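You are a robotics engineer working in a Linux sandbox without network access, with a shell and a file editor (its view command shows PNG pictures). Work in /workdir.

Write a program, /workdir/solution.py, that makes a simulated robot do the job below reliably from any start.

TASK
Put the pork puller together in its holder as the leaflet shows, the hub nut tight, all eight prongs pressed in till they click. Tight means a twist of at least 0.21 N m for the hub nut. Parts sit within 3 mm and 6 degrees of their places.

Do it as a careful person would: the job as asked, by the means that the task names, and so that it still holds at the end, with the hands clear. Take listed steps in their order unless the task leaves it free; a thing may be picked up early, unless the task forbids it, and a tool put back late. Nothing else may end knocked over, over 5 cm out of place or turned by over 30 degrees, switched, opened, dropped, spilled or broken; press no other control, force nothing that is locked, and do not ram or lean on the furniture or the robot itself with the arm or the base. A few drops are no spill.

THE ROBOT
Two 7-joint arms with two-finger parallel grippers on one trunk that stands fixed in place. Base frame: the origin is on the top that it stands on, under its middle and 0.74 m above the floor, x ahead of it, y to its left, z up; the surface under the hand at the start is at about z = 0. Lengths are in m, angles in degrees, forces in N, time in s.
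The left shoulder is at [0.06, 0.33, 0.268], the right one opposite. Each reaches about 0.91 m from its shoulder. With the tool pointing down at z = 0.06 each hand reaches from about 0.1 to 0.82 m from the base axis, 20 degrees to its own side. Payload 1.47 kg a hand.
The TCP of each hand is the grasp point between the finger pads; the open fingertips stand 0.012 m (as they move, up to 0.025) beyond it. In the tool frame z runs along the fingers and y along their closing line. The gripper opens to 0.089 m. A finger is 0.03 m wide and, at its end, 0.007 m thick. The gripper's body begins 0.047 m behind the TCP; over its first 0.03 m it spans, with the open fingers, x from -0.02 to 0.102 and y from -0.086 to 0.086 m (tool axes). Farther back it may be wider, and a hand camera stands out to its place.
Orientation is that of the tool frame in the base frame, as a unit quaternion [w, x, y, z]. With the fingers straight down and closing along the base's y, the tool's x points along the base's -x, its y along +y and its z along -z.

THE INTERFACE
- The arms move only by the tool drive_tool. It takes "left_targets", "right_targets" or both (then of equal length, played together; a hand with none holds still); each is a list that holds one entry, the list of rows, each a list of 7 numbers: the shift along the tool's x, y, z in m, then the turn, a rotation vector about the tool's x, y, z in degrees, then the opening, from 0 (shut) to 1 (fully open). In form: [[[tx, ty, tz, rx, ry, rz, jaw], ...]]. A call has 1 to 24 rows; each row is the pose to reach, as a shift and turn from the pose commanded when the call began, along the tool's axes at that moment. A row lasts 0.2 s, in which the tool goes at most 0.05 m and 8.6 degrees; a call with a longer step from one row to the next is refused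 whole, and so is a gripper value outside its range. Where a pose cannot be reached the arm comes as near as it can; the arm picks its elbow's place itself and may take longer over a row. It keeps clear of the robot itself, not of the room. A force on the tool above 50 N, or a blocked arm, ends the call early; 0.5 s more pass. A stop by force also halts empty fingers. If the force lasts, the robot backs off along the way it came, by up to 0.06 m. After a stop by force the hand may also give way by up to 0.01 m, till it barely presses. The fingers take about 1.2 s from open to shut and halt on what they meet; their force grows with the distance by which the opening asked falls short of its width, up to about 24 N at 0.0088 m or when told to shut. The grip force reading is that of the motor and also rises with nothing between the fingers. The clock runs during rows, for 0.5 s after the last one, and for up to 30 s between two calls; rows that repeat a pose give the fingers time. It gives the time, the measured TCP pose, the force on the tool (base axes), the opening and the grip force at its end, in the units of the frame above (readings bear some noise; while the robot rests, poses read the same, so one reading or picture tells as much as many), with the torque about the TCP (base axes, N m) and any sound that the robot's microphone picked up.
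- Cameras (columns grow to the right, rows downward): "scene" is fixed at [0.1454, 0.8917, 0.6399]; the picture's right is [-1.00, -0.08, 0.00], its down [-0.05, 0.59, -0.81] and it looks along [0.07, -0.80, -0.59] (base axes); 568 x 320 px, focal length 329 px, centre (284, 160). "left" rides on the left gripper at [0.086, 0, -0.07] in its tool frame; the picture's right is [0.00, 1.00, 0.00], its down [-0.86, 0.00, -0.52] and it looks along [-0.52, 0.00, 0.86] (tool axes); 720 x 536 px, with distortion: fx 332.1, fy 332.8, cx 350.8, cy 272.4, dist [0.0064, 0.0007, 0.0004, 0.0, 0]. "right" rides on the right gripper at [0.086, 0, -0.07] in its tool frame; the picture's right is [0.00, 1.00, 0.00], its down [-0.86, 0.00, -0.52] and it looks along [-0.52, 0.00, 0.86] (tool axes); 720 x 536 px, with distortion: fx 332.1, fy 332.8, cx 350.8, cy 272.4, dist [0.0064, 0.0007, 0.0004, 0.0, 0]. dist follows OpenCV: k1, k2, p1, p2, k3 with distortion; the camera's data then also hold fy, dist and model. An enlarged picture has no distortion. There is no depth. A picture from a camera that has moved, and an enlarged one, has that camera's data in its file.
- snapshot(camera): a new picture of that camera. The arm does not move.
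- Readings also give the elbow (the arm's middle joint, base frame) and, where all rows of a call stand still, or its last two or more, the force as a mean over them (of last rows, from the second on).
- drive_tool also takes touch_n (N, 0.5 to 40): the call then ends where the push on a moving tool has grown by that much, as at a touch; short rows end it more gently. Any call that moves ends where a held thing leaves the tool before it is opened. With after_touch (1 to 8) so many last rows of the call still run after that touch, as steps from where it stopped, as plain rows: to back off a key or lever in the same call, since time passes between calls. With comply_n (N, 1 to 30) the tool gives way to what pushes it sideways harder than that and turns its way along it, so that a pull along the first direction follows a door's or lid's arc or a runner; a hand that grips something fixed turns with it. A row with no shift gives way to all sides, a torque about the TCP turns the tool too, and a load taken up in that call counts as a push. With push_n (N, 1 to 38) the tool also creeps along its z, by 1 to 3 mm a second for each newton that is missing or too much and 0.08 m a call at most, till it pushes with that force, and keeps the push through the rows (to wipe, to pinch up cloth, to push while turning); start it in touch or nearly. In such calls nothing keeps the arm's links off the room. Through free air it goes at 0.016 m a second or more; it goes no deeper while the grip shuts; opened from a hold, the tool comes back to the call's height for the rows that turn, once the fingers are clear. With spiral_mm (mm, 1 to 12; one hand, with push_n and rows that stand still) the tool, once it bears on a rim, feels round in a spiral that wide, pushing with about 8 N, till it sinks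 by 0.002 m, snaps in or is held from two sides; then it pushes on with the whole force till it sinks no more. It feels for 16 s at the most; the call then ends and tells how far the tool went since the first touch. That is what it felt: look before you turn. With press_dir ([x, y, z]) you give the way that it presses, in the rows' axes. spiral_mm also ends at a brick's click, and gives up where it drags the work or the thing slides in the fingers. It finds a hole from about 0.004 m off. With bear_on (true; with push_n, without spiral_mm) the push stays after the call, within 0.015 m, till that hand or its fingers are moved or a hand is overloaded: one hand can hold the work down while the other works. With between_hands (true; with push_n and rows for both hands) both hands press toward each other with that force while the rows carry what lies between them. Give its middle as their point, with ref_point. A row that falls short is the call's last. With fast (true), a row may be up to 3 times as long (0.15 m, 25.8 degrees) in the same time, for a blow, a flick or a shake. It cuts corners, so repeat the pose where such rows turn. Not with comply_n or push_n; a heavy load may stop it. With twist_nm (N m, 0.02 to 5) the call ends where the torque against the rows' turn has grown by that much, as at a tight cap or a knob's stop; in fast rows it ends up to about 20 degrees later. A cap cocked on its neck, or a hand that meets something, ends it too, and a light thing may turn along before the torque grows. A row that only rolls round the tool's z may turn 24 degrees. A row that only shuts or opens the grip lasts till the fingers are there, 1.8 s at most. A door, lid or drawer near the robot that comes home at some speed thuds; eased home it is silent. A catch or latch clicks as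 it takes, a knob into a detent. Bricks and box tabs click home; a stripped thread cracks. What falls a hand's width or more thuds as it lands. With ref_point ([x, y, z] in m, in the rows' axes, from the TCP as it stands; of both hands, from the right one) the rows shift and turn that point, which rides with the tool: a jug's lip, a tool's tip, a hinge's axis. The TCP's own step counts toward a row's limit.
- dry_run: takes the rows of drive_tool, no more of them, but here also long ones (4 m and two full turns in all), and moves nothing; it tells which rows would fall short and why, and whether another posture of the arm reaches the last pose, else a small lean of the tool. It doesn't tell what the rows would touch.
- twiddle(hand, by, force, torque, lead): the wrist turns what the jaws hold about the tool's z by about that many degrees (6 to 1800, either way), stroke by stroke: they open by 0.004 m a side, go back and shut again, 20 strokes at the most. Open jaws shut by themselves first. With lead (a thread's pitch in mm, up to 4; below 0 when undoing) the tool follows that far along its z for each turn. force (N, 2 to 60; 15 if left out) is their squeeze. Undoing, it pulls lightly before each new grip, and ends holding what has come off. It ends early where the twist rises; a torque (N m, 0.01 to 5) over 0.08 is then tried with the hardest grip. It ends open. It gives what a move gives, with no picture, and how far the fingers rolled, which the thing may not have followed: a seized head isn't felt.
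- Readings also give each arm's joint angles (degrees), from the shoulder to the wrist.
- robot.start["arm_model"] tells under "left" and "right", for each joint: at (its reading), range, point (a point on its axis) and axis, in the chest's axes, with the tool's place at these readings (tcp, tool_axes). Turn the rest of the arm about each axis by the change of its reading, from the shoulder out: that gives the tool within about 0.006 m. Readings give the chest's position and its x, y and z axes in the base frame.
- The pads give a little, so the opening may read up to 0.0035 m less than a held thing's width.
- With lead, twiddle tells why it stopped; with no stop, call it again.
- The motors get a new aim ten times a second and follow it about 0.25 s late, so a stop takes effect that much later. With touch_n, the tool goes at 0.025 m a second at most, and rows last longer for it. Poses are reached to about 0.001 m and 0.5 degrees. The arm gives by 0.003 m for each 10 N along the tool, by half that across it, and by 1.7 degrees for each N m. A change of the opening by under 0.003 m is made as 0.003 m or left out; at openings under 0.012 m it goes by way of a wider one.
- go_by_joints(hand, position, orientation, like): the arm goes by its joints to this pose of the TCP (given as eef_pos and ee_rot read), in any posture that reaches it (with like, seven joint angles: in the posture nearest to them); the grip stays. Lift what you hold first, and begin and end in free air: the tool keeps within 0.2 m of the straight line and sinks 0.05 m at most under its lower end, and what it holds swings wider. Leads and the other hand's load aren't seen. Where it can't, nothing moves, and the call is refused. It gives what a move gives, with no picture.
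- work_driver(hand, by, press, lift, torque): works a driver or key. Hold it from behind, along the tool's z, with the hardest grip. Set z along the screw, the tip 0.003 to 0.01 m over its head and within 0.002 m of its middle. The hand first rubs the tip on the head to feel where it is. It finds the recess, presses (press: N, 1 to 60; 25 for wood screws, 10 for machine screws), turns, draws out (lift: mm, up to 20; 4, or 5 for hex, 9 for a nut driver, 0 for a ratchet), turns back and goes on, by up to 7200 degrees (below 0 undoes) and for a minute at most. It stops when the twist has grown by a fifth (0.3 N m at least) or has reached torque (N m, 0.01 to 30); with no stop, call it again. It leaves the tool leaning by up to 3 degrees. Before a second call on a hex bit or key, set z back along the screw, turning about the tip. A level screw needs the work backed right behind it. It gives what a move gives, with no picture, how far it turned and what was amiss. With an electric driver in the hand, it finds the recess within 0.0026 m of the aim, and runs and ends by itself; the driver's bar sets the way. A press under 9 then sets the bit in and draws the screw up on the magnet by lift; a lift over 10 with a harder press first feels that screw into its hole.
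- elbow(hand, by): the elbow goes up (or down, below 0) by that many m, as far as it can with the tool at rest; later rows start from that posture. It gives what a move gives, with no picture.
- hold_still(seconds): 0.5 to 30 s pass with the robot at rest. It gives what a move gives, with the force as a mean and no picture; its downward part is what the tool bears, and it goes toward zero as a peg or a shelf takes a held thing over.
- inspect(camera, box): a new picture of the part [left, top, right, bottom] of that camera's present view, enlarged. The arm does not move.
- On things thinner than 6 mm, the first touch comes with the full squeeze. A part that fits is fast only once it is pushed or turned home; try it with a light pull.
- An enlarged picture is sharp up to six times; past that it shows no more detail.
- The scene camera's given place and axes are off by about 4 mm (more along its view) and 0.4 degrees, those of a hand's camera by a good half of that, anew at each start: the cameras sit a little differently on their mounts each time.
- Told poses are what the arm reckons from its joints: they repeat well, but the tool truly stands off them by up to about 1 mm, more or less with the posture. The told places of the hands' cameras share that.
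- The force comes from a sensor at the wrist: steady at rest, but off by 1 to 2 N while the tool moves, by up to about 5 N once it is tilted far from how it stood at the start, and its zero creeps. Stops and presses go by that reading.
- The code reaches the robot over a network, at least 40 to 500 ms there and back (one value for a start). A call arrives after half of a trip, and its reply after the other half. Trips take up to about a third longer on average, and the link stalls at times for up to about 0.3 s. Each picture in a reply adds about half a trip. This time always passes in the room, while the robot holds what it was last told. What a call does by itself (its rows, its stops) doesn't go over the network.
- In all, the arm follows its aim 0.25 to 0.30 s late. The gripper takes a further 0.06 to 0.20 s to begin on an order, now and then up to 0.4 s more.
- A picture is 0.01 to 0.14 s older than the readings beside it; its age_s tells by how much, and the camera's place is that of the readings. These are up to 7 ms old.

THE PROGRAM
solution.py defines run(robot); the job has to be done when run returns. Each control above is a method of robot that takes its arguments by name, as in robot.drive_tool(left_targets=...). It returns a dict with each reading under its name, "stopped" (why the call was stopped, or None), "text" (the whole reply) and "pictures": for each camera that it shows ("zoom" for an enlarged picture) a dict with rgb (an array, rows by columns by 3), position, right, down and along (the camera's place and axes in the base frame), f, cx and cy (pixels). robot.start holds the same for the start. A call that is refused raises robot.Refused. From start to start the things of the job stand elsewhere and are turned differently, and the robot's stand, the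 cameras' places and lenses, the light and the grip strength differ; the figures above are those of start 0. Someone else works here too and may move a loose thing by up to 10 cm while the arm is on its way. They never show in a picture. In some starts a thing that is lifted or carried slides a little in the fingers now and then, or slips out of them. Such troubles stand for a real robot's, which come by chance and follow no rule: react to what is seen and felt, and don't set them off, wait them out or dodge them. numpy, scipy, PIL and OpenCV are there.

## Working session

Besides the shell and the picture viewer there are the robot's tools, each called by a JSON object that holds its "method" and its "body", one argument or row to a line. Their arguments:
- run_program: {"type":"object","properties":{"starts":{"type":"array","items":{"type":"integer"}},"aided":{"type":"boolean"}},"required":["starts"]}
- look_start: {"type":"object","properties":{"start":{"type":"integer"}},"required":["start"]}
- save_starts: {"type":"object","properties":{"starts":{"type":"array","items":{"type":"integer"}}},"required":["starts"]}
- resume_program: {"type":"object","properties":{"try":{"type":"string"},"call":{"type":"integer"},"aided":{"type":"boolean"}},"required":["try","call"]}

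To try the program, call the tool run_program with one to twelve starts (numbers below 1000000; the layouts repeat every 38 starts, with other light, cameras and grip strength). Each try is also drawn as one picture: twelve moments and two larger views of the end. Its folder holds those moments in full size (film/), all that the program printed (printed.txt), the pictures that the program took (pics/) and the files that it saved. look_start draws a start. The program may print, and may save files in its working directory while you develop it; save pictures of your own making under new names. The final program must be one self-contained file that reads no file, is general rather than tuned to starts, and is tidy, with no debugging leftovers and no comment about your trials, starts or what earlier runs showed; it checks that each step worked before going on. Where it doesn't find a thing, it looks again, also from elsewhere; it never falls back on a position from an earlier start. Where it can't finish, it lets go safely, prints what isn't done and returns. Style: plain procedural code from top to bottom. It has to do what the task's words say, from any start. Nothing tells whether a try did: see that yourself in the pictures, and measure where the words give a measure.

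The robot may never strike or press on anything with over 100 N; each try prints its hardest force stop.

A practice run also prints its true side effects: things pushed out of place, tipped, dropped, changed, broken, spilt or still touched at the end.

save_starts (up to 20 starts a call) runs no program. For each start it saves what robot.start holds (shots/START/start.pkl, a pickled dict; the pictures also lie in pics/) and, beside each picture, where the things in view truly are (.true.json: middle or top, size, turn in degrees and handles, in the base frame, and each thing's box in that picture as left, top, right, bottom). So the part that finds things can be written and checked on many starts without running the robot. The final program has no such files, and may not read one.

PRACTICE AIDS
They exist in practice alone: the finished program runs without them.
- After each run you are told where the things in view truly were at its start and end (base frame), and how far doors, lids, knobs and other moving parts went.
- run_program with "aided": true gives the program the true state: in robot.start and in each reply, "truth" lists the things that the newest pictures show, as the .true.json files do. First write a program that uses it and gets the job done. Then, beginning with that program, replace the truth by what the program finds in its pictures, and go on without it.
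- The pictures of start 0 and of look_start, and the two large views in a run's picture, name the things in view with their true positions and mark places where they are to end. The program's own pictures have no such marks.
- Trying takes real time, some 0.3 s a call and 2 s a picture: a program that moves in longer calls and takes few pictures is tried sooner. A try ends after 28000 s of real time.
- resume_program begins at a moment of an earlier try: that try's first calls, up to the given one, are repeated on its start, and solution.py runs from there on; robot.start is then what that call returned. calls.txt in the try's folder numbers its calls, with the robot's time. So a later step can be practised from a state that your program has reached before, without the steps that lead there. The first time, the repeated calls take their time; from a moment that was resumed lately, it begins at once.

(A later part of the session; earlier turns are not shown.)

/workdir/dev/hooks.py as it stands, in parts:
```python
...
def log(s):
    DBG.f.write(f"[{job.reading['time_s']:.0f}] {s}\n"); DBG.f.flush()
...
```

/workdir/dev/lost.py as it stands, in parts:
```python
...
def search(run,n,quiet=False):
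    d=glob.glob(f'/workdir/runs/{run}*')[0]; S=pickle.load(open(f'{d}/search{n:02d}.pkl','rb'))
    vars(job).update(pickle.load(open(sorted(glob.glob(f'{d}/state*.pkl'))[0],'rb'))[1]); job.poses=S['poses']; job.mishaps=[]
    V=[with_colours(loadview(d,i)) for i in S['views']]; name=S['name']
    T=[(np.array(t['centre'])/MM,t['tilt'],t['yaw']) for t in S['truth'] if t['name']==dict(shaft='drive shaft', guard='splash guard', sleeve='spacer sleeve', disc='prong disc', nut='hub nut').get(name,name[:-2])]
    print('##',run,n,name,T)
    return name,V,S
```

{"method": "run_program", "body": {
  "starts": [38,39,40,42,43,45,48,50,55,59],
  "aided": true
}}

```text
start 38: the program ran to its end; ended at 1746 s after 836 calls; force stops 0; side effects: none; picture: runs/033_start38/film.png
truly, at the start (base frame, m): drive shaft middle [0.304, -0.128, 0.092], turned -105.0 degrees; splash guard middle [0.316, 0.209, 0.011], turned 164.0 degrees; spacer sleeve middle [0.346, 0.391, 0.018], turned 82.0 degrees; prong disc middle [0.205, 0.409, 0.012], turned -109.0 degrees; hub nut middle [0.444, 0.169, 0.009], turned -92.0 degrees; long prong middle [0.304, -0.245, 0.054], turned -105.0 degrees; long prong middle [0.292, -0.291, 0.054], turned -105.0 degrees; long prong middle [0.28, -0.338, 0.054], turned -105.0 degrees; short prong middle [0.258, -0.183, 0.043], turned -105.0 degrees; short prong middle [0.246, -0.23, 0.043], turned -105.0 degrees; short prong middle [0.234, -0.276, 0.043], turned -105.0 degrees; short prong middle [0.222, -0.323, 0.043], turned -105.0 degrees; leaflet middle [0.614, 0.026, 0.133], turned -99.0 degrees; drying rack middle [0.278, -0.227, 0.022], turned -105.0 degrees
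truly, at the end (base frame, m): drive shaft middle [0.271, 0.05, 0.094], turned -90.0 degrees; splash guard middle [0.271, 0.051, 0.085], turned 136.0 degrees; spacer sleeve middle [0.272, 0.05, 0.114], turned 11.0 degrees; prong disc middle [0.272, 0.051, 0.144], turned -175.0 degrees; hub nut middle [0.272, 0.05, 0.165], turned -122.0 degrees; long prong middle [0.328, 0.055, 0.176], turned 38.0 degrees; long prong middle [0.268, 0.106, 0.177], turned -60.0 degrees; long prong middle [0.14, 0.065, 0.006], turned 45.0 degrees; long prong middle [0.277, -0.005, 0.177], turned 163.0 degrees; short prong middle [0.298, 0.08, 0.166], turned -111.0 degrees; short prong middle [0.266, -0.062, 0.006], turned -116.0 degrees; short prong middle [0.247, 0.021, 0.167], turned -41.0 degrees; short prong middle [0.302, 0.025, 0.166], turned 55.0 degrees
Setback: the short prong 1 slipped out of the fingers
Setback: the short prong 2 slipped out of the fingers
Setback: no way to reach the short prong 2
Setback: no way to reach the short prong 2
Setback: no way to reach the short prong 2
Setback: no way to reach the short prong 2
Setback: the short prong 3 slipped out of the fingers
Setback: the short prong 4 slipped out of the fingers
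Setback: the long prong 1 slipped out of the fingers
Setback: the long prong 2 slipped out of the fingers
Setback: the long prong 3 does not go in
Setback: the long prong 3 does not go in
Setback: the long prong 3 does not go in
Setback: the long prong 3 does not go in
Setback: the long prong 3 does not go in
Setback: the long prong 4 slipped out of the fingers
The pork puller is together: nut tight, eight prongs clicked in.

start 39: the program ran to its end; ended at 1661 s after 770 calls; force stops 0; side effects: pl prong was dropped, not set down; pl prong was dropped, not set down; pl prong was dropped, not set down; picture: runs/033_start39/film.png
truly, at the start (base frame, m): drive shaft middle [0.14, -0.003, 0.092], turned -78.0 degrees; splash guard middle [0.294, 0.345, 0.011], turned 153.0 degrees; spacer sleeve middle [0.417, 0.599, 0.018], turned 15.0 degrees; prong disc middle [0.214, 0.612, 0.012], turned -180.0 degrees; hub nut middle [0.441, 0.419, 0.009], turned 54.0 degrees; long prong middle [0.183, -0.061, 0.054], turned -78.0 degrees; long prong middle [0.202, -0.155, 0.054], turned -78.0 degrees; long prong middle [0.211, -0.202, 0.054], turned -78.0 degrees; short prong middle [0.124, -0.073, 0.043], turned -78.0 degrees; leaflet middle [0.592, 0.164, 0.133], turned -89.0 degrees
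truly, at the end (base frame, m): drive shaft middle [0.271, 0.15, 0.094], turned -90.0 degrees; splash guard middle [0.271, 0.15, 0.085], turned 113.0 degrees; spacer sleeve middle [0.272, 0.15, 0.114], turned -65.0 degrees; prong disc middle [0.272, 0.15, 0.144], turned 91.0 degrees; hub nut middle [0.272, 0.15, 0.165], turned -20.0 degrees; long prong middle [0.329, 0.151, 0.176], turned -56.0 degrees; long prong middle [0.273, 0.206, 0.177], turned 10.0 degrees; long prong middle [0.175, 0.062, 0.006], turned -140.0 degrees; long prong middle [0.274, 0.094, 0.177], turned 33.0 degrees; short prong middle [0.084, -0.091, 0.013], turned -53.0 degrees; short prong middle [0.245, 0.177, 0.167], turned 61.0 degrees; short prong middle [0.246, 0.122, 0.167], turned -43.0 degrees; short prong middle [0.392, 0.012, 0.006], turned -11.0 degrees
Setback: the short prong 1 slipped out of the fingers
Setback: no way to reach the short prong 1
Setback: no way to reach the short prong 1
Setback: no way to reach the short prong 1
Setback: no way to reach the short prong 1
Setback: the short prong 2 slipped out of the fingers
Setback: the fingers did not close on the short prong 2
Setback: the short prong 3 slipped out of the fingers
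Setback: the short prong 4 slipped out of the fingers
Setback: no way to reach the short prong 4
Setback: no way to reach the short prong 4
Setback: no way to reach the short prong 4
Setback: no way to reach the short prong 4
Setback: the long prong 1 slipped out of the fingers
Setback: the long prong 2 slipped out of the fingers
Setback: the long prong 3 slipped out of the fingers
Setback: no way to reach the long prong 3
Setback: no way to reach the long prong 3
Setback: no way to reach the long prong 3
Setback: no way to reach the long prong 3
Setback: the long prong 4 slipped out of the fingers
Setback: the long prong 4 lies the other way round
Setback: the long prong 4 is not where it was
The pork puller is together: nut tight, eight prongs clicked in.

start 40: the program ran to its end; ended at 1376 s after 621 calls; force stops 0; side effects: none; picture: runs/033_start40/film.png
truly, at the start (base frame, m): drive shaft middle [0.217, -0.396, 0.092], turned -78.0 degrees; splash guard middle [0.167, -0.068, 0.011], turned 120.0 degrees; spacer sleeve middle [0.348, 0.066, 0.018], turned -152.0 degrees; prong disc middle [0.156, 0.149, 0.012], turned -90.0 degrees; hub nut middle [0.409, -0.111, 0.009], turned 111.0 degrees; long prong middle [0.259, -0.454, 0.054], turned -78.0 degrees; long prong middle [0.269, -0.501, 0.054], turned -78.0 degrees; long prong middle [0.279, -0.548, 0.054], turned -78.0 degrees; long prong middle [0.288, -0.595, 0.054], turned -78.0 degrees; short prong middle [0.201, -0.466, 0.043], turned -78.0 degrees; short prong middle [0.21, -0.513, 0.043], turned -78.0 degrees; short prong middle [0.22, -0.56, 0.043], turned -78.0 degrees; short prong middle [0.23, -0.607, 0.043], turned -78.0 degrees; leaflet middle [0.542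, -0.382, 0.133], turned -110.0 degrees
truly, at the end (base frame, m): drive shaft middle [0.271, -0.249, 0.094], turned 0.0 degrees; splash guard middle [0.271, -0.249, 0.085], turned 89.0 degrees; spacer sleeve middle [0.272, -0.249, 0.114], turned 163.0 degrees; prong disc middle [0.272, -0.249, 0.144], turned 0.0 degrees; hub nut middle [0.272, -0.248, 0.165], turned 78.0 degrees; long prong middle [0.329, -0.248, 0.176], turned -26.0 degrees; long prong middle [0.273, -0.192, 0.176], turned 110.0 degrees; long prong middle [0.277, -0.546, 0.054], turned -78.0 degrees; long prong middle [0.287, -0.593, 0.054], turned -78.0 degrees; short prong middle [0.3, -0.221, 0.165], turned 140.0 degrees; short prong middle [0.276, -0.216, 0.142], turned 45.0 degrees; short prong middle [0.245, -0.275, 0.167], turned 164.0 degrees; short prong middle [0.308, -0.489, 0.006], turned -1.0 degrees; peg board middle [0.325, 0.775, 0.015], turned -90.0 degrees; drying rack middle [0.235, -0.495, 0.022], turned -78.0 degrees; leaflet middle [0.542, -0.382, 0.133], turned -110.0 degrees
Setback: the short prong 1 slipped out of the fingers
Setback: the short prong 2 slipped out of the fingers
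Setback: the short prong 2 is nowhere to be seen
Setback: the short prong 2 is nowhere to be seen
Setback: the short prong 2 is nowhere to be seen
Setback: the short prong 2 is nowhere to be seen
Setback: the short prong 3 slipped out of the fingers
Setback: the short prong 4 slipped out of the fingers
Setback: no way to reach the short prong 4
Setback: no way to reach the short prong 4
Setback: no way to reach the short prong 4
Setback: no way to reach the short prong 4
Setback: the long prong 1 slipped out of the fingers
Setback: the long prong 2 slipped out of the fingers
Setback: the left hand did not get where it was sent
Setback: the left hand did not get where it was sent
Setback: the left hand did not get where it was sent
Setback: the left hand did not get where it was sent
Setback: the left hand did not get where it was sent
Setback: the left hand did not get where it was sent
Setback: the left hand did not get where it was sent
Setback: the left hand did not get where it was sent
Setback: the left hand did not get where it was sent
Setback: the left hand did not get where it was sent
Setback: the left hand did not get where it was sent
The pork puller is together: nut tight, eight prongs clicked in.

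start 42: the program ran to its end; ended at 1734 s after 756 calls; force stops 3, the hardest at 63 N; side effects: pl prong was dropped, not set down; pl prong was dropped, not set down; pl prong was dropped, not set down; picture: runs/033_start42/film.png
truly, at the start (base frame, m): drive shaft middle [0.2, -0.414, 0.092], turned -100.0 degrees; splash guard middle [0.181, -0.07, 0.011], turned 22.0 degrees; spacer sleeve middle [0.252, 0.149, 0.018], turned -76.0 degrees; prong disc middle [0.393, 0.156, 0.012], turned -33.0 degrees; hub nut middle [0.426, -0.162, 0.009], turned -122.0 degrees; long prong middle [0.219, -0.483, 0.054], turned -100.0 degrees; long prong middle [0.21, -0.53, 0.054], turned -100.0 degrees; long prong middle [0.202, -0.577, 0.054], turned -100.0 degrees; long prong middle [0.194, -0.625, 0.054], turned -100.0 degrees; short prong middle [0.159, -0.473, 0.043], turned -100.0 degrees; short prong middle [0.151, -0.52, 0.043], turned -100.0 degrees; short prong middle [0.143, -0.567, 0.043], turned -100.0 degrees; short prong middle [0.135, -0.614, 0.043], turned -100.0 degrees; leaflet middle [0.606, -0.236, 0.133], turned -97.0 degrees; drying rack middle [0.183, -0.515, 0.022], turned -100.0 degrees
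truly, at the end (base frame, m): splash guard middle [0.27, -0.25, 0.085], turned -22.0 degrees; spacer sleeve middle [0.269, -0.249, 0.114], turned -138.0 degrees; prong disc middle [0.27, -0.25, 0.144], turned -1.0 degrees; hub nut middle [0.27, -0.25, 0.165], turned -170.0 degrees; long prong middle [0.326, -0.25, 0.177], turned 10.0 degrees; long prong middle [0.466, -0.315, 0.006], turned 174.0 degrees; long prong middle [0.214, -0.249, 0.177], turned 32.0 degrees; long prong middle [0.227, -0.334, 0.006], turned -86.0 degrees; short prong middle [0.164, -0.511, 0.02], turned 23.0 degrees; short prong middle [0.242, -0.222, 0.166], turned -63.0 degrees; short prong middle [-0.058, -0.468, 0.006], turned 165.0 degrees; short prong middle [0.297, -0.278, 0.166], turned 85.0 degrees; peg board middle [0.325, 0.775, 0.015], turned -90.0 degrees; drying rack middle [0.179, -0.51, 0.022], turned -100.0 degrees
Setback: the short prong 1 slipped out of the fingers
Setback: no way to reach the short prong 1
Setback: no way to reach the short prong 1
Setback: no way to reach the short prong 1
Setback: no way to reach the short prong 1
Setback: the short prong 2 slipped out of the fingers
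Setback: the short prong 3 slipped out of the fingers
Setback: the fingers did not close on the short prong 3
Setback: the fingers did not close on the short prong 3
Setback: the fingers did not close on the short prong 3
Setback: the short prong 3 is not where it was
Setback: the short prong 4 slipped out of the fingers
Setback: the fingers did not close on the short prong 4
Setback: the long prong 1 slipped out of the fingers
Setback: the long prong 2 slipped out of the fingers
Setback: no way to reach the long prong 2
Setback: no way to reach the long prong 2
Setback: no way to reach the long prong 2
Setback: no way to reach the long prong 2
Setback: the long prong 3 slipped out of the fingers
Setback: the long prong 4 slipped out of the fingers
Setback: the long prong 4 is not where it was
Setback: no way to reach the long prong 4
Setback: no way to reach the long prong 4
Setback: no way to reach the long prong 4
The pork puller is together: nut tight, eight prongs clicked in.

start 43: the program crashed; ended at 113 s after 76 calls; force stops 0; side effects: pl spacer is still touched; picture: runs/033_start43/film.png
truly, at the start (base frame, m): drive shaft middle [0.208, -0.393, 0.092], turned -96.0 degrees; splash guard middle [0.166, -0.044, 0.011], turned -77.0 degrees; spacer sleeve middle [0.378, -0.294, 0.018], turned 169.0 degrees; prong disc middle [0.594, 0.042, 0.012], turned 98.0 degrees; hub nut middle [0.334, -0.006, 0.009], turned 40.0 degrees; long prong middle [0.231, -0.461, 0.054], turned -96.0 degrees; long prong middle [0.225, -0.509, 0.054], turned -96.0 degrees; long prong middle [0.22, -0.557, 0.054], turned -96.0 degrees; long prong middle [0.214, -0.604, 0.054], turned -96.0 degrees; short prong middle [0.171, -0.454, 0.043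], turned -96.0 degrees; short prong middle [0.166, -0.502, 0.043], turned -96.0 degrees; short prong middle [0.16, -0.55, 0.043], turned -96.0 degrees; short prong middle [0.155, -0.597, 0.043], turned -96.0 degrees; leaflet middle [0.512, -0.347, 0.133], turned -90.0 degrees; drying rack middle [0.197, -0.495, 0.022], turned -96.0 degrees
truly, at the end (base frame, m): drive shaft middle [0.208, -0.393, 0.092], turned -96.0 degrees; splash guard middle [0.166, -0.044, 0.011], turned -77.0 degrees; spacer sleeve middle [0.377, -0.295, 0.048], turned 169.0 degrees; prong disc middle [0.594, 0.042, 0.012], turned 98.0 degrees; hub nut middle [0.334, -0.006, 0.009], turned 40.0 degrees; long prong middle [0.231, -0.461, 0.054], turned -96.0 degrees; long prong middle [0.214, -0.604, 0.054], turned -96.0 degrees; short prong middle [0.171, -0.454, 0.043], turned -96.0 degrees; short prong middle [0.166, -0.502, 0.043], turned -96.0 degrees; leaflet middle [0.512, -0.347, 0.133], turned -90.0 degrees; drying rack middle [0.197, -0.495, 0.022], turned -96.0 degrees; peg board middle [0.325, 0.775, 0.015], turned -90.0 degrees
Traceback (most recent call last):
  File "solution.py", line 1913, in run
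    try: _run(Spy(robot))
         ~~~~^^^^^^^^^^^^
  File "solution.py", line 1802, in run
    persist(4, make_room, name)
    ~~~~~~~^^^^^^^^^^^^^^^^^^^^
  File "solution.py", line 1906, in persist
    if not (DBG.skip and action is fit_part and arguments[0] in PRONGS): return _persist(tries, action, *arguments)
                                                                                ~~~~~~~~^^^^^^^^^^^^^^^^^^^^^^^^^^^
  File "solution.py", line 1764, in persist
    action(*arguments)
    ~~~~~~^^^^^^^^^^^^
  File "solution.py", line 1900, in make_room
    if DBG.resume is None: _make_room(name)
                           ~~~~~~~~~~^^^^^^
  File "solution.py", line 1429, in make_room
    move_aside(name)
    ~~~~~~~~~~^^^^^^
  File "solution.py", line 1408, in move_aside
    spot_held(job.hand, held_view(job.hand), ())
    ~~~~~~~~~^^^^^^^^^^^^^^^^^^^^^^^^^^^^^^^^^^^
  File "solution.py", line 1454, in spot_held
    if max(map(merit_of, others)) > max(merit + 0.08, 0.4):
       ~~~^^^^^^^^^^^^^^^^^^^^^^^
ValueError: max() iterable argument is empty

start 45: the program ran to its end; ended at 1456 s after 566 calls; force stops 0; side effects: none; picture: runs/033_start45/film.png
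truly, at the start (base frame, m): drive shaft middle [0.296, -0.12, 0.092], turned -80.0 degrees; splash guard middle [0.058, 0.163, 0.011], turned -25.0 degrees; spacer sleeve middle [0.318, 0.263, 0.018], turned -55.0 degrees; prong disc middle [0.28, 0.432, 0.012], turned 13.0 degrees; hub nut middle [0.343, 0.142, 0.009], turned 80.0 degrees; long prong middle [0.337, -0.178, 0.054], turned -80.0 degrees; long prong middle [0.345, -0.225, 0.054], turned -80.0 degrees; long prong middle [0.354, -0.273, 0.054], turned -80.0 degrees; long prong middle [0.363, -0.32, 0.054], turned -80.0 degrees; short prong middle [0.278, -0.189, 0.043], turned -80.0 degrees; short prong middle [0.286, -0.236, 0.043], turned -80.0 degrees; short prong middle [0.295, -0.283, 0.043], turned -80.0 degrees; short prong middle [0.304, -0.331, 0.043], turned -80.0 degrees; leaflet middle [0.575, 0.04, 0.133], turned -91.0 degrees; drying rack middle [0.314, -0.22, 0.022], turned -80.0 degrees
truly, at the end (base frame, m): drive shaft middle [0.22, 0.0, 0.094], turned -90.0 degrees; splash guard middle [0.22, -0.001, 0.085], turned -37.0 degrees; spacer sleeve middle [0.22, -0.001, 0.114], turned -83.0 degrees; prong disc middle [0.22, -0.001, 0.144], turned -91.0 degrees; hub nut middle [0.22, 0.0, 0.165], turned 29.0 degrees; long prong middle [0.298, -0.046, 0.014], turned -79.0 degrees; long prong middle [0.221, 0.055, 0.177], turned 7.0 degrees; long prong middle [0.228, -0.04, 0.143], turned -129.0 degrees; long prong middle [0.22, -0.057, 0.177], turned -156.0 degrees; short prong middle [0.263, -0.225, 0.023], turned 32.0 degrees; short prong middle [0.289, -0.17, 0.02], turned 33.0 degrees; short prong middle [0.131, -0.13, 0.006], turned 163.0 degrees; short prong middle [0.262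, -0.01, 0.143], turned 21.0 degrees
Setback: the short prong 1 slipped out of the fingers
Setback: no way to reach the short prong 1
Setback: no way to reach the short prong 1
Setback: no way to reach the short prong 1
Setback: no way to reach the short prong 1
Setback: the short prong 2 slipped out of the fingers
Setback: no way to reach the short prong 2
Setback: no way to reach the short prong 2
Setback: no way to reach the short prong 2
Setback: no way to reach the short prong 2
Setback: the short prong 3 slipped out of the fingers
Setback: no way to reach the short prong 3
Setback: no way to reach the short prong 3
Setback: no way to reach the short prong 3
Setback: no way to reach the short prong 3
Setback: the short prong 4 slipped out of the fingers
Setback: no way to reach the short prong 4
Setback: no way to reach the short prong 4
Setback: no way to reach the short prong 4
Setback: no way to reach the short prong 4
Setback: the long prong 1 slipped out of the fingers
Setback: no way to reach the long prong 1
Setback: no way to reach the long prong 1
Setback: no way to reach the long prong 1
Setback: no way to reach the long prong 1
Setback: the long prong 2 slipped out of the fingers
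Setback: the long prong 3 slipped out of the fingers
Setback: no way to reach the long prong 3
Setback: no way to reach the long prong 3
Setback: no way to reach the long prong 3
Setback: no way to reach the long prong 3
Setback: the long prong 4 slipped out of the fingers
The pork puller is together: nut tight, eight prongs clicked in.

start 48: the program ran to its end; ended at 1388 s after 627 calls; force stops 0; side effects: pl prong was dropped, not set down; pl prong was dropped, not set down; pl prong was dropped, not set down; pl prong was dropped, not set down; picture: runs/033_start48/film.png
truly, at the start (base frame, m): drive shaft middle [0.242, -0.203, 0.092], turned -94.0 degrees; splash guard middle [0.214, 0.153, 0.011], turned -94.0 degrees; spacer sleeve middle [0.345, 0.165, 0.018], turned -41.0 degrees; prong disc middle [0.221, 0.373, 0.012], turned -110.0 degrees; hub nut middle [0.543, 0.35, 0.009], turned 146.0 degrees; long prong middle [0.267, -0.27, 0.054], turned -94.0 degrees; long prong middle [0.264, -0.318, 0.054], turned -94.0 degrees; long prong middle [0.26, -0.366, 0.054], turned -94.0 degrees; long prong middle [0.256, -0.414, 0.054], turned -94.0 degrees; short prong middle [0.207, -0.265, 0.043], turned -94.0 degrees; short prong middle [0.204, -0.313, 0.043], turned -94.0 degrees; short prong middle [0.2, -0.361, 0.043], turned -94.0 degrees; short prong middle [0.196, -0.409, 0.043], turned -94.0 degrees; leaflet middle [0.537, -0.174, 0.133], turned -105.0 degrees; drying rack middle [0.234, -0.305, 0.022], turned -94.0 degrees
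truly, at the end (base frame, m): drive shaft middle [0.269, -0.05, 0.094], turned -90.0 degrees; splash guard middle [0.269, -0.05, 0.085], turned -96.0 degrees; spacer sleeve middle [0.268, -0.05, 0.114], turned -71.0 degrees; prong disc middle [0.268, -0.05, 0.144], turned -180.0 degrees; hub nut middle [0.267, -0.05, 0.165], turned 66.0 degrees; long prong middle [0.423, -0.135, 0.006], turned -7.0 degrees; long prong middle [0.096, 0.138, 0.006], turned -105.0 degrees; long prong middle [0.211, -0.05, 0.176], turned -34.0 degrees; long prong middle [0.297, -0.157, 0.006], turned -115.0 degrees; short prong middle [0.301, -0.307, 0.006], turned 170.0 degrees; short prong middle [0.274, -0.086, 0.143], turned -126.0 degrees; short prong middle [0.267, -0.164, 0.006], turned -109.0 degrees
Setback: the short prong 1 slipped out of the fingers
Setback: the short prong 1 is nowhere to be seen
Setback: the short prong 1 is nowhere to be seen
Setback: the short prong 1 is nowhere to be seen
Setback: the short prong 1 is nowhere to be seen
Setback: the short prong 2 slipped out of the fingers
Setback: no way to reach the short prong 2
Setback: no way to reach the short prong 2
Setback: no way to reach the short prong 2
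Setback: no way to reach the short prong 2
Setback: the short prong 3 slipped out of the fingers
Setback: no way to reach the short prong 3
Setback: no way to reach the short prong 3
Setback: no way to reach the short prong 3
Setback: no way to reach the short prong 3
Setback: the short prong 4 slipped out of the fingers
Setback: the long prong 1 slipped out of the fingers
Setback: no way to reach the long prong 1
Setback: no way to reach the long prong 1
Setback: no way to reach the long prong 1
Setback: no way to reach the long prong 1
Setback: the long prong 2 slipped out of the fingers
Setback: the long prong 2 is nowhere to be seen
Setback: the long prong 2 is nowhere to be seen
Setback: the long prong 2 is nowhere to be seen
Setback: the long prong 2 is nowhere to be seen
Setback: the long prong 3 slipped out of the fingers
Setback: the long prong 4 slipped out of the fingers
Setback: no way to reach the long prong 4
Setback: no way to reach the long prong 4
Setback: no way to reach the long prong 4
Setback: no way to reach the long prong 4
The pork puller is together: nut tight, eight prongs clicked in.

start 50: the program ran to its end; ended at 1414 s after 690 calls; force stops 1, the hardest at 50 N; side effects: none; picture: runs/033_start50/film.png
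truly, at the start (base frame, m): drive shaft middle [0.287, -0.329, 0.092], turned -115.0 degrees; splash guard middle [0.258, 0.039, 0.011], turned -102.0 degrees; prong disc middle [0.227, 0.271, 0.012], turned -87.0 degrees; hub nut middle [0.387, 0.109, 0.009], turned -52.0 degrees; long prong middle [0.286, -0.4, 0.054], turned -115.0 degrees; long prong middle [0.265, -0.443, 0.054], turned -115.0 degrees; long prong middle [0.245, -0.487, 0.054], turned -115.0 degrees; long prong middle [0.224, -0.53, 0.054], turned -115.0 degrees; short prong middle [0.232, -0.374, 0.043], turned -115.0 degrees; short prong middle [0.211, -0.418, 0.043], turned -115.0 degrees; short prong middle [0.191, -0.461, 0.043], turned -115.0 degrees; short prong middle [0.17, -0.504, 0.043], turned -115.0 degrees; leaflet middle [0.57, -0.032, 0.133], turned -105.0 degrees
truly, at the end (base frame, m): drive shaft middle [0.123, -0.184, 0.079], turned 124.0 degrees; splash guard middle [0.131, -0.183, 0.081], turned 161.0 degrees; prong disc middle [0.077, -0.186, 0.059], turned 122.0 degrees; hub nut middle [0.058, -0.186, 0.051], turned 115.0 degrees; long prong middle [0.057, -0.14, 0.017], turned 143.0 degrees; long prong middle [0.237, -0.485, 0.031], turned -170.0 degrees; long prong middle [0.266, -0.476, 0.053], turned -68.0 degrees; short prong middle [0.071, -0.179, 0.015], turned -107.0 degrees; short prong middle [0.403, -0.258, 0.006], turned 93.0 degrees; short prong middle [0.042, -0.195, 0.086], turned 14.0 degrees; drying rack middle [0.238, -0.419, 0.022], turned -116.0 degrees; peg board middle [0.325, 0.875, 0.015], turned -90.0 degrees
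Setback: the short prong 1 slipped out of the fingers
Setback: the short prong 2 slipped out of the fingers
Setback: no way to reach the short prong 2
Setback: no way to reach the short prong 2
Setback: no way to reach the short prong 2
Setback: no way to reach the short prong 2
Setback: the short prong 3 slipped out of the fingers
Setback: the short prong 4 slipped out of the fingers
Setback: the long prong 1 slipped out of the fingers
Setback: the long prong 2 is not where it was
Setback: no way to reach the long prong 2
Setback: no way to reach the long prong 2
Setback: no way to reach the long prong 2
Setback: no way to reach the long prong 2
Setback: the socket for the long prong 3 cannot be made out
Setback: the socket for the long prong 3 cannot be made out
Setback: the socket for the long prong 3 cannot be made out
Setback: the socket for the long prong 3 cannot be made out
Setback: the socket for the long prong 3 cannot be made out
Setback: the long prong 4 slipped out of the fingers
Setback: the long prong 4 is nowhere to be seen
Setback: the long prong 4 is nowhere to be seen
Setback: the long prong 4 is nowhere to be seen
Setback: the long prong 4 is nowhere to be seen
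The pork puller is together: nut tight, eight prongs clicked in.

start 55: the program ran to its end; ended at 1682 s after 725 calls; force stops 0; side effects: pl prong was dropped, not set down; pl prong was dropped, not set down; pl prong was dropped, not set down; pl prong was dropped, not set down; picture: runs/033_start55/film.png
truly, at the start (base frame, m): drive shaft middle [0.153, 0.012, 0.092], turned -68.0 degrees; splash guard middle [0.223, 0.304, 0.011], turned -72.0 degrees; spacer sleeve middle [0.324, 0.028, 0.018], turned -45.0 degrees; prong disc middle [0.237, 0.514, 0.012], turned 142.0 degrees; hub nut middle [0.452, 0.325, 0.009], turned -8.0 degrees; long prong middle [0.205, -0.037, 0.054], turned -68.0 degrees; long prong middle [0.223, -0.081, 0.054], turned -68.0 degrees; long prong middle [0.241, -0.126, 0.054], turned -68.0 degrees; long prong middle [0.259, -0.17, 0.054], turned -68.0 degrees; short prong middle [0.149, -0.059, 0.043], turned -68.0 degrees; short prong middle [0.167, -0.104, 0.043], turned -68.0 degrees; short prong middle [0.185, -0.148, 0.043], turned -68.0 degrees; short prong middle [0.203, -0.193, 0.043], turned -68.0 degrees; leaflet middle [0.565, 0.044, 0.133], turned -71.0 degrees; drying rack middle [0.191, -0.083, 0.022], turned -68.0 degrees
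truly, at the end (base frame, m): drive shaft middle [0.27, 0.15, 0.094], turned -2.0 degrees; splash guard middle [0.27, 0.15, 0.085], turned -102.0 degrees; spacer sleeve middle [0.27, 0.15, 0.114], turned -22.0 degrees; prong disc middle [0.271, 0.15, 0.144], turned 90.0 degrees; hub nut middle [0.271, 0.15, 0.165], turned -86.0 degrees; long prong middle [0.327, 0.149, 0.177], turned -72.0 degrees; long prong middle [0.271, 0.206, 0.177], turned 169.0 degrees; long prong middle [0.234, 0.003, 0.006], turned 13.0 degrees; long prong middle [0.271, 0.094, 0.177], turned -22.0 degrees; short prong middle [0.229, 0.08, 0.018], turned -48.0 degrees; short prong middle [0.487, -0.053, 0.006], turned 9.0 degrees; short prong middle [0.243, 0.122, 0.166], turned 117.0 degrees; short prong middle [0.223, -0.153, 0.042], turned -56.0 degrees
Setback: the short prong 1 slipped out of the fingers
Setback: no way to reach the short prong 1
Setback: no way to reach the short prong 1
Setback: no way to reach the short prong 1
Setback: no way to reach the short prong 1
Setback: the short prong 2 slipped out of the fingers
Setback: the short prong 2 is nowhere to be seen
Setback: the short prong 2 is nowhere to be seen
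Setback: the short prong 2 is nowhere to be seen
Setback: the short prong 2 is nowhere to be seen
Setback: the short prong 3 slipped out of the fingers
Setback: the short prong 4 slipped out of the fingers
Setback: no way to reach the short prong 4
Setback: no way to reach the short prong 4
Setback: no way to reach the short prong 4
Setback: no way to reach the short prong 4
Setback: the long prong 1 slipped out of the fingers
Setback: the long prong 2 slipped out of the fingers
Setback: the left hand did not get where it was sent
Setback: the long prong 3 slipped out of the fingers
Setback: no way to reach the long prong 3
Setback: no way to reach the long prong 3
Setback: no way to reach the long prong 3
Setback: no way to reach the long prong 3
Setback: the long prong 4 slipped out of the fingers
The pork puller is together: nut tight, eight prongs clicked in.

start 59: the program ran to its end; ended at 2003 s after 854 calls; force stops 0; side effects: pl prong was dropped, not set down; pl prong was dropped, not set down; pl prong was dropped, not set down; pl prong was dropped, not set down; picture: runs/033_start59/film.png
truly, at the start (base frame, m): splash guard middle [0.305, 0.453, 0.011], turned 7.0 degrees; spacer sleeve middle [0.099, 0.427, 0.018], turned -145.0 degrees; prong disc middle [0.291, 0.684, 0.012], turned -93.0 degrees; hub nut middle [0.432, 0.615, 0.009], turned 82.0 degrees; long prong middle [0.201, -0.027, 0.054], turned -109.0 degrees; long prong middle [0.185, -0.072, 0.054], turned -109.0 degrees; long prong middle [0.17, -0.118, 0.054], turned -109.0 degrees; leaflet middle [0.597, 0.227, 0.133], turned -80.0 degrees; drying rack middle [0.175, -0.007, 0.022], turned -109.0 degrees
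truly, at the end (base frame, m): drive shaft middle [0.27, 0.249, 0.094], turned -90.0 degrees; splash guard middle [0.27, 0.249, 0.085], turned -38.0 degrees; spacer sleeve middle [0.271, 0.248, 0.114], turned 126.0 degrees; prong disc middle [0.27, 0.248, 0.144], turned 180.0 degrees; hub nut middle [0.27, 0.247, 0.165], turned 19.0 degrees; long prong middle [0.264, 0.13, 0.006], turned 38.0 degrees; long prong middle [0.184, -0.005, 0.02], turned -75.0 degrees; long prong middle [0.271, 0.215, 0.142], turned 47.0 degrees; long prong middle [0.27, 0.191, 0.176], turned -139.0 degrees; short prong middle [0.298, 0.275, 0.167], turned 8.0 degrees; short prong middle [0.298, 0.22, 0.165], turned -135.0 degrees; short prong middle [0.243, 0.22, 0.166], turned -138.0 degrees; short prong middle [0.231, 0.115, 0.02], turned -118.0 degrees
Setback: the short prong 1 slipped out of the fingers
Setback: the short prong 2 slipped out of the fingers
Setback: the short prong 2 is nowhere to be seen
Setback: the short prong 2 is nowhere to be seen
Setback: the short prong 2 is nowhere to be seen
Setback: the short prong 2 is nowhere to be seen
Setback: the short prong 3 slipped out of the fingers
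Setback: the fingers did not close on the short prong 3
Setback: the short prong 4 slipped out of the fingers
Setback: the long prong 1 slipped out of the fingers
Setback: the fingers did not close on the long prong 1
Setback: the fingers did not close on the long prong 1
Setback: the fingers did not close on the long prong 1
Setback: the fingers did not close on the long prong 1
Setback: the long prong 2 slipped out of the fingers
Setback: no way to reach the long prong 2
Setback: no way to reach the long prong 2
Setback: no way to reach the long prong 2
Setback: no way to reach the long prong 2
Setback: the long prong 3 slipped out of the fingers
Setback: the long prong 3 does not go in
Setback: the long prong 3 slipped out of the fingers
Setback: the long prong 3 is not where it was
Setback: no way to reach the long prong 3
Setback: the long prong 4 slipped out of the fingers
The pork puller is together: nut tight, eight prongs clicked in.
```

```bash
cd /workdir; cat > dev/drops.py <<'E'
import sys,glob,re,pickle,numpy as np
for d in sorted(glob.glob(f'/workdir/runs/{sys.argv[1]}*')):
    L=open(d+'/log.txt').read().split('\n'); cur=None; st=d.split('start')[1]
    for l in L:
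        if 'DROP' in l or (cur is None and '=== ' in l and 'prong' in l):
            if 'DROP' in l: cur=dict(drop=re.search(r'DROP (.*) at row (\d+) of (\d+)',l).groups(),ev=[],truth=None)
        elif cur is not None:
            m=re.match(r'\[\d+\] search(\d+) .* truth (.*)',l)
            if m:
                cur['ev'].append('s'+m.group(1))
                if cur['truth'] is None and m.group(2)!='[]': cur['truth']=re.sub(r'array|[\[\]\(\)]|\.0?|np\.float64| +',lambda x:' ' if x.group(0).isspace() else '',m.group(2))
            elif 'truth found' in l:
                e=np.array(re.search(r'mine-true \[(.*?)\]',l).group(1).split(),float); t=re.search(r'tilt (.*)',l).group(1); cur['ev'].append(f'F{np.linalg.norm(e):.0f}mm t{t}')
            elif re.search(r'\] plan ',l): m=re.search(r'(seat|aside) cost (\S+) (\w)\w+ style (\d+)',l); cur['ev'].append(f'{m.group(1)}{float(m.group(2)):.0f}{m.group(3)}{m.group(4)}')
            elif 'SETBACK' in l and 'slipped' not in l or 'SETBACK' in l and cur['ev']:
                e='!'+re.sub(r'(the )?(short|long) prong \d ?|the ','',l.split('SETBACK ')[1])[:14]
                if e not in cur['ev'][-1:]: cur['ev'].append(e)
            elif 'OUTCOME' in l:
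                n,k,c=cur['drop']; print(st,n[0]+n[-1],f'{k}/{c}','OK ' if l.endswith('ok') else 'BAD',(cur['truth'] or '')[:48],'|',' '.join(cur['ev'])[:130]); cur=None
E
python3 dev/drops.py 033
```

```text
38 s1 9/23 OK   291, -108, 42, 0, -132 | s01 s02 F1mm t0.4/0 seat25r10
38 s2 12/16 BAD 266, -62, 6, 90, -116 | s03 s04 F1mm t90.0/90 !no way to reac
38 s3 3/20 OK   275, -256, 42, 0, -106 | s05 s06 F1mm t1.5/0 seat36r10
38 s4 2/18 OK   276, -321, 42, 0, -85 | s07 s08 F1mm t0.7/0 seat36l10
38 l1 12/15 OK  387, -16, 6, 90, -123 | s09 s10 F1mm t90.0/90 seat44r3
38 l2 5/20 OK   303, -246, 54, 0, -140 | s11 s12 F1mm t0.4/0 seat6r0
38 l3 15/17 BAD  | !does not go in
38 l4 2/14 OK  140, 65, 6, 90, 45,  385, -270, 6, 90, -170 | s13 s14 F1mm t90.0/90 seat38r7
39 s1 3/15 BAD  85, -90, 13, 113, -53 | s01 s02 F2mm t113.6/113 !no way to reac
39 s2 18/24 OK  359, -19, 6, 90, 154 | s03 s04 s05 s06 s07 F1mm t90.0/90 seat44l23 !fingers did no seat50l19
39 s3 4/16 OK   163, -110, 42, 0, -81 | s08 s09 F1mm t0.1/0 seat33l5
39 s4 17/28 BAD 235, -5, 6, 90, -70 | s10 s11 F2mm t89.7/90 !no way to reac
39 l1 6/14 OK  308, 22, 6, 90, 89 | s12 s13 F1mm t90.0/90 aside53l55 seat39r7
39 l2 8/16 OK  239, 22, 39, 0, -144 | s14 s15 F2mm t0.0/0 seat6l0
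39 l3 10/17 BAD 175, 62, 6, 90, -140 | s16 s17 F2mm t90.0/90 !no way to reac
39 l4 5/13 OK  279, -26, 6, 90, -16 | s18 s19 F5mm t90.0/90 seat44l7 !lies other way aside42l23 seat37r7 !is not where i s20 s21 F2mm t90.0/90 seat40r3
40 s1 18/19 OK   319, -231, 149, 68, 91 | s01 s02 F3mm t68.1/68 seat30r28
40 s2 16/17 BAD  272, -222, 143, 90, -128 | s03 s04 s05 s06 !is nowhere to 
40 s3 12/26 OK   272, -222, 143, 90, -128,  277, -430, 42, 0, -4 | s07 s08 F1mm t0.1/0 seat18r10
40 s4 10/13 BAD  270, -224, 143, 90, -127,  308, -489, 6, 90, -1 | s09 s10 F1mm t90.0/90 !no way to reac
40 l1 2/13 OK   271, -443, 53, 0, -55 | s11 s12 F1mm t0.4/0 seat6r0
40 l2 18/23 OK  367, 8, 6, 90, 155 | s13 s14 s15 s16 s17 s18 F2mm t90.0/90 seat38l7
42 s1 1/18 BAD  166, -515, 20, 90, 23 | s01 s02 F1mm t89.3/90 !no way to reac
42 s2 10/20 OK   264, -406, 28, 0, -33 | s03 s04 F1mm t0.0/0 seat18r11
42 s3 18/19 BAD  232, -297, 143, 90, -104 | s05 s06 F1mm t89.7/90 aside14r20 !fingers did no aside13r4 !fingers did no aside22r5 !fingers did no aside27r4 !is not where i
42 s4 12/18 OK   -58, -468, 6, 90, 165,  277, -410, 6, 90, -143 | s07 s08 F2mm t90.0/90 aside48r39 seat40r23 !fingers did no seat44r19
42 l1 2/27 OK   217, -480, 54, 0, -104 | s09 s10 F2mm t0.3/0 seat11r1
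42 l2 18/25 BAD  466, -315, 6, 90, 174 | s11 s12 s13 s14 F1mm t90.0/90 !no way to reac
42 l3 18/26 OK   343, -370, 6, 90, -6 | s15 s16 F1mm t90.0/90 aside41r23 seat47r15
42 l4 5/16 BAD  299, -469, 6, 90, -29 | s17 s18 F2mm t90.0/90 seat37r7 !is not where i s19 s20 F2mm t90.0/90 !no way to reac
45 s1 3/15 BAD  267, -223, 23, 103, 36 | s01 s02 F2mm t104.6/103 !no way to reac
45 s2 15/20 BAD  292, -170, 20, 90, 34 | s03 s04 F2mm t90.2/90 !no way to reac
45 s3 18/21 BAD  131, -130, 6, 90, 163 | s05 s06 F1mm t90.0/90 !no way to reac
45 s4 18/19 BAD 261, -11, 143, 90, 19 | s07 s08 F0mm t89.7/90 !no way to reac
45 l1 11/19 BAD 298, -46, 14, 76, -79 | s09 s10 F2mm t74.7/76 !no way to reac
45 l2 8/16 OK   339, -145, 53, 0, -81 | s11 s12 F2mm t0.7/0 seat4r0
45 l3 18/27 BAD 231, -35, 143, 90, -129 | s13 s14 F96mm t94.9/76 !no way to reac
45 l4 1/13 OK  231, -35, 143, 90, -129,  461, -210, 6, 90, -122 | s15 s16 F1mm t90.0/90 seat47r7
48 s1 11/13 BAD  301, -307, 6, 90, 170 | s01 s02 s03 !is nowhere to 
48 s2 11/16 BAD  301, -307, 6, 90, 170, 273, -88, 143, 90, -130 | s04 s05 F1mm t89.2/90 !no way to reac
48 s3 18/27 BAD  301, -307, 6, 90, 170,  313, -163, 6, 90, 102 | s06 s07 F1mm t90.0/90 !no way to reac
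48 s4 8/25 OK   313, -163, 6, 90, 102,  325, -384, 6, 90, -103 | s08 s09 F1mm t90.0/90 seat47r19
48 l1 10/18 BAD  423, -135, 6, 90, -7 | s10 s11 F1mm t90.0/90 !no way to reac
48 l2 16/18 BAD  96, 138, 6, 90, -105 | s12 s13 s14 s15 s16 !is nowhere to 
48 l3 12/28 OK   96, 138, 6, 90, -105,  270, -249, 20, 90, -99 | s17 s18 F2mm t91.6/90 aside55r55 seat45r11
48 l4 7/11 BAD  96, 138, 6, 90, -105,  297, -157, 6, 90, -115 | s19 s20 F1mm t90.0/90 !no way to reac
50 s1 10/17 OK   363, -293, 6, 90, -150 | s01 s02 F1mm t90.0/90 seat54r11
50 s2 17/24 BAD  403, -258, 6, 90, 93 | s03 s04 F2mm t90.0/90 !no way to reac
50 s3 5/15 OK   262, -426, 42, 0, -81 | s05 s06 F1mm t0.2/0 seat36r11
50 s4 9/23 OK   276, -428, 42, 0, -106 | s07 s08 F2mm t0.2/0 seat28r10
50 l1 5/20 OK   303, -374, 53, 0, -137,  253, -165, 176, 0, 18 | s09 s10 F1mm t0.0/0 seat11r0
50 l3 18/19 BAD  | !socket for can
50 l4 6/23 BAD  57, -140, 17, 113, 143,  -64, -151, 6, 90, -27, | s15 s16 s17 s18 s19 s20 !is nowhere to 
55 s1 11/27 BAD 235, 80, 18, 89, -3 | s01 s02 s03 F11mm t28.5/89 !no way to reac
55 s2 9/16 BAD 229, 80, 18, 90, -48, 487, -53, 6, 90, 9 | s04 s05 s06 !is nowhere to 
55 s3 2/24 OK  229, 80, 18, 90, -48, 487, -53, 6, 90, 9,  183,  | s07 s08 F1mm t0.4/0 seat23l10
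55 s4 3/18 BAD 229, 80, 18, 90, -48, 487, -53, 6, 90, 9,  225,  | s09 s10 F1mm t0.2/0 !no way to reac
55 l1 7/11 OK  316, 37, 6, 90, 25 | s11 s12 F2mm t90.0/90 seat39l7
55 l2 6/17 OK  298, 1, 6, 90, -60 | s13 s14 F1mm t90.0/90 seat40l3 !left hand did 
55 l3 6/15 BAD 234, 3, 6, 90, 13 | s15 s16 F0mm t90.0/90 !no way to reac
55 l4 4/10 OK  291, 1, 6, 90, -10 | s17 s18 F1mm t90.0/90 aside35l7 seat37r3
59 s1 1/16 OK  159, 37, 43, 0, -97 | s01 s02 F1mm t0.0/0 seat19l10
59 s2 18/26 BAD 276, 214, 165, 0, -164 | s03 s04 s05 s06 !is nowhere to 
59 s3 4/13 OK  276, 214, 165, 0, -164, 192, 52, 20, 90, -172 | s07 s08 F3mm t88.1/90 aside39r3 seat40r23 !fingers did no seat42l23
59 s4 18/19 OK  276, 214, 165, 0, -165, 300, 206, 165, 0, -133 | s09 s10 F2mm t0.2/0 seat36l13
59 l1 11/26 BAD 262, 129, 6, 90, 38 | s11 s12 F14mm t67.8/90 seat60r54 !fingers did no seat56l34 !fingers did no seat62l35 !fingers did no seat63r55 !fingers did no
59 l2 5/19 BAD 262, 129, 6, 90, 38, 184, -6, 20, 90, -75 | s13 s14 F2mm t89.1/90 !no way to reac
59 l3 16/22 BAD 262, 129, 6, 90, 38, 272, 218, 143, 90, 50 | s15 s16 F86mm t90.0/90 seat38l3 !does not go in seat42l7 !slipped out of s17 s18 F34mm t64.9/90 seat53l18 !is not where i s19 s20 
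59 l4 9/11 OK  264, 130, 6, 90, 38, 271, 217, 143, 90, 47, 303, | s23 s24 F2mm t90.0/90 seat65l23
```

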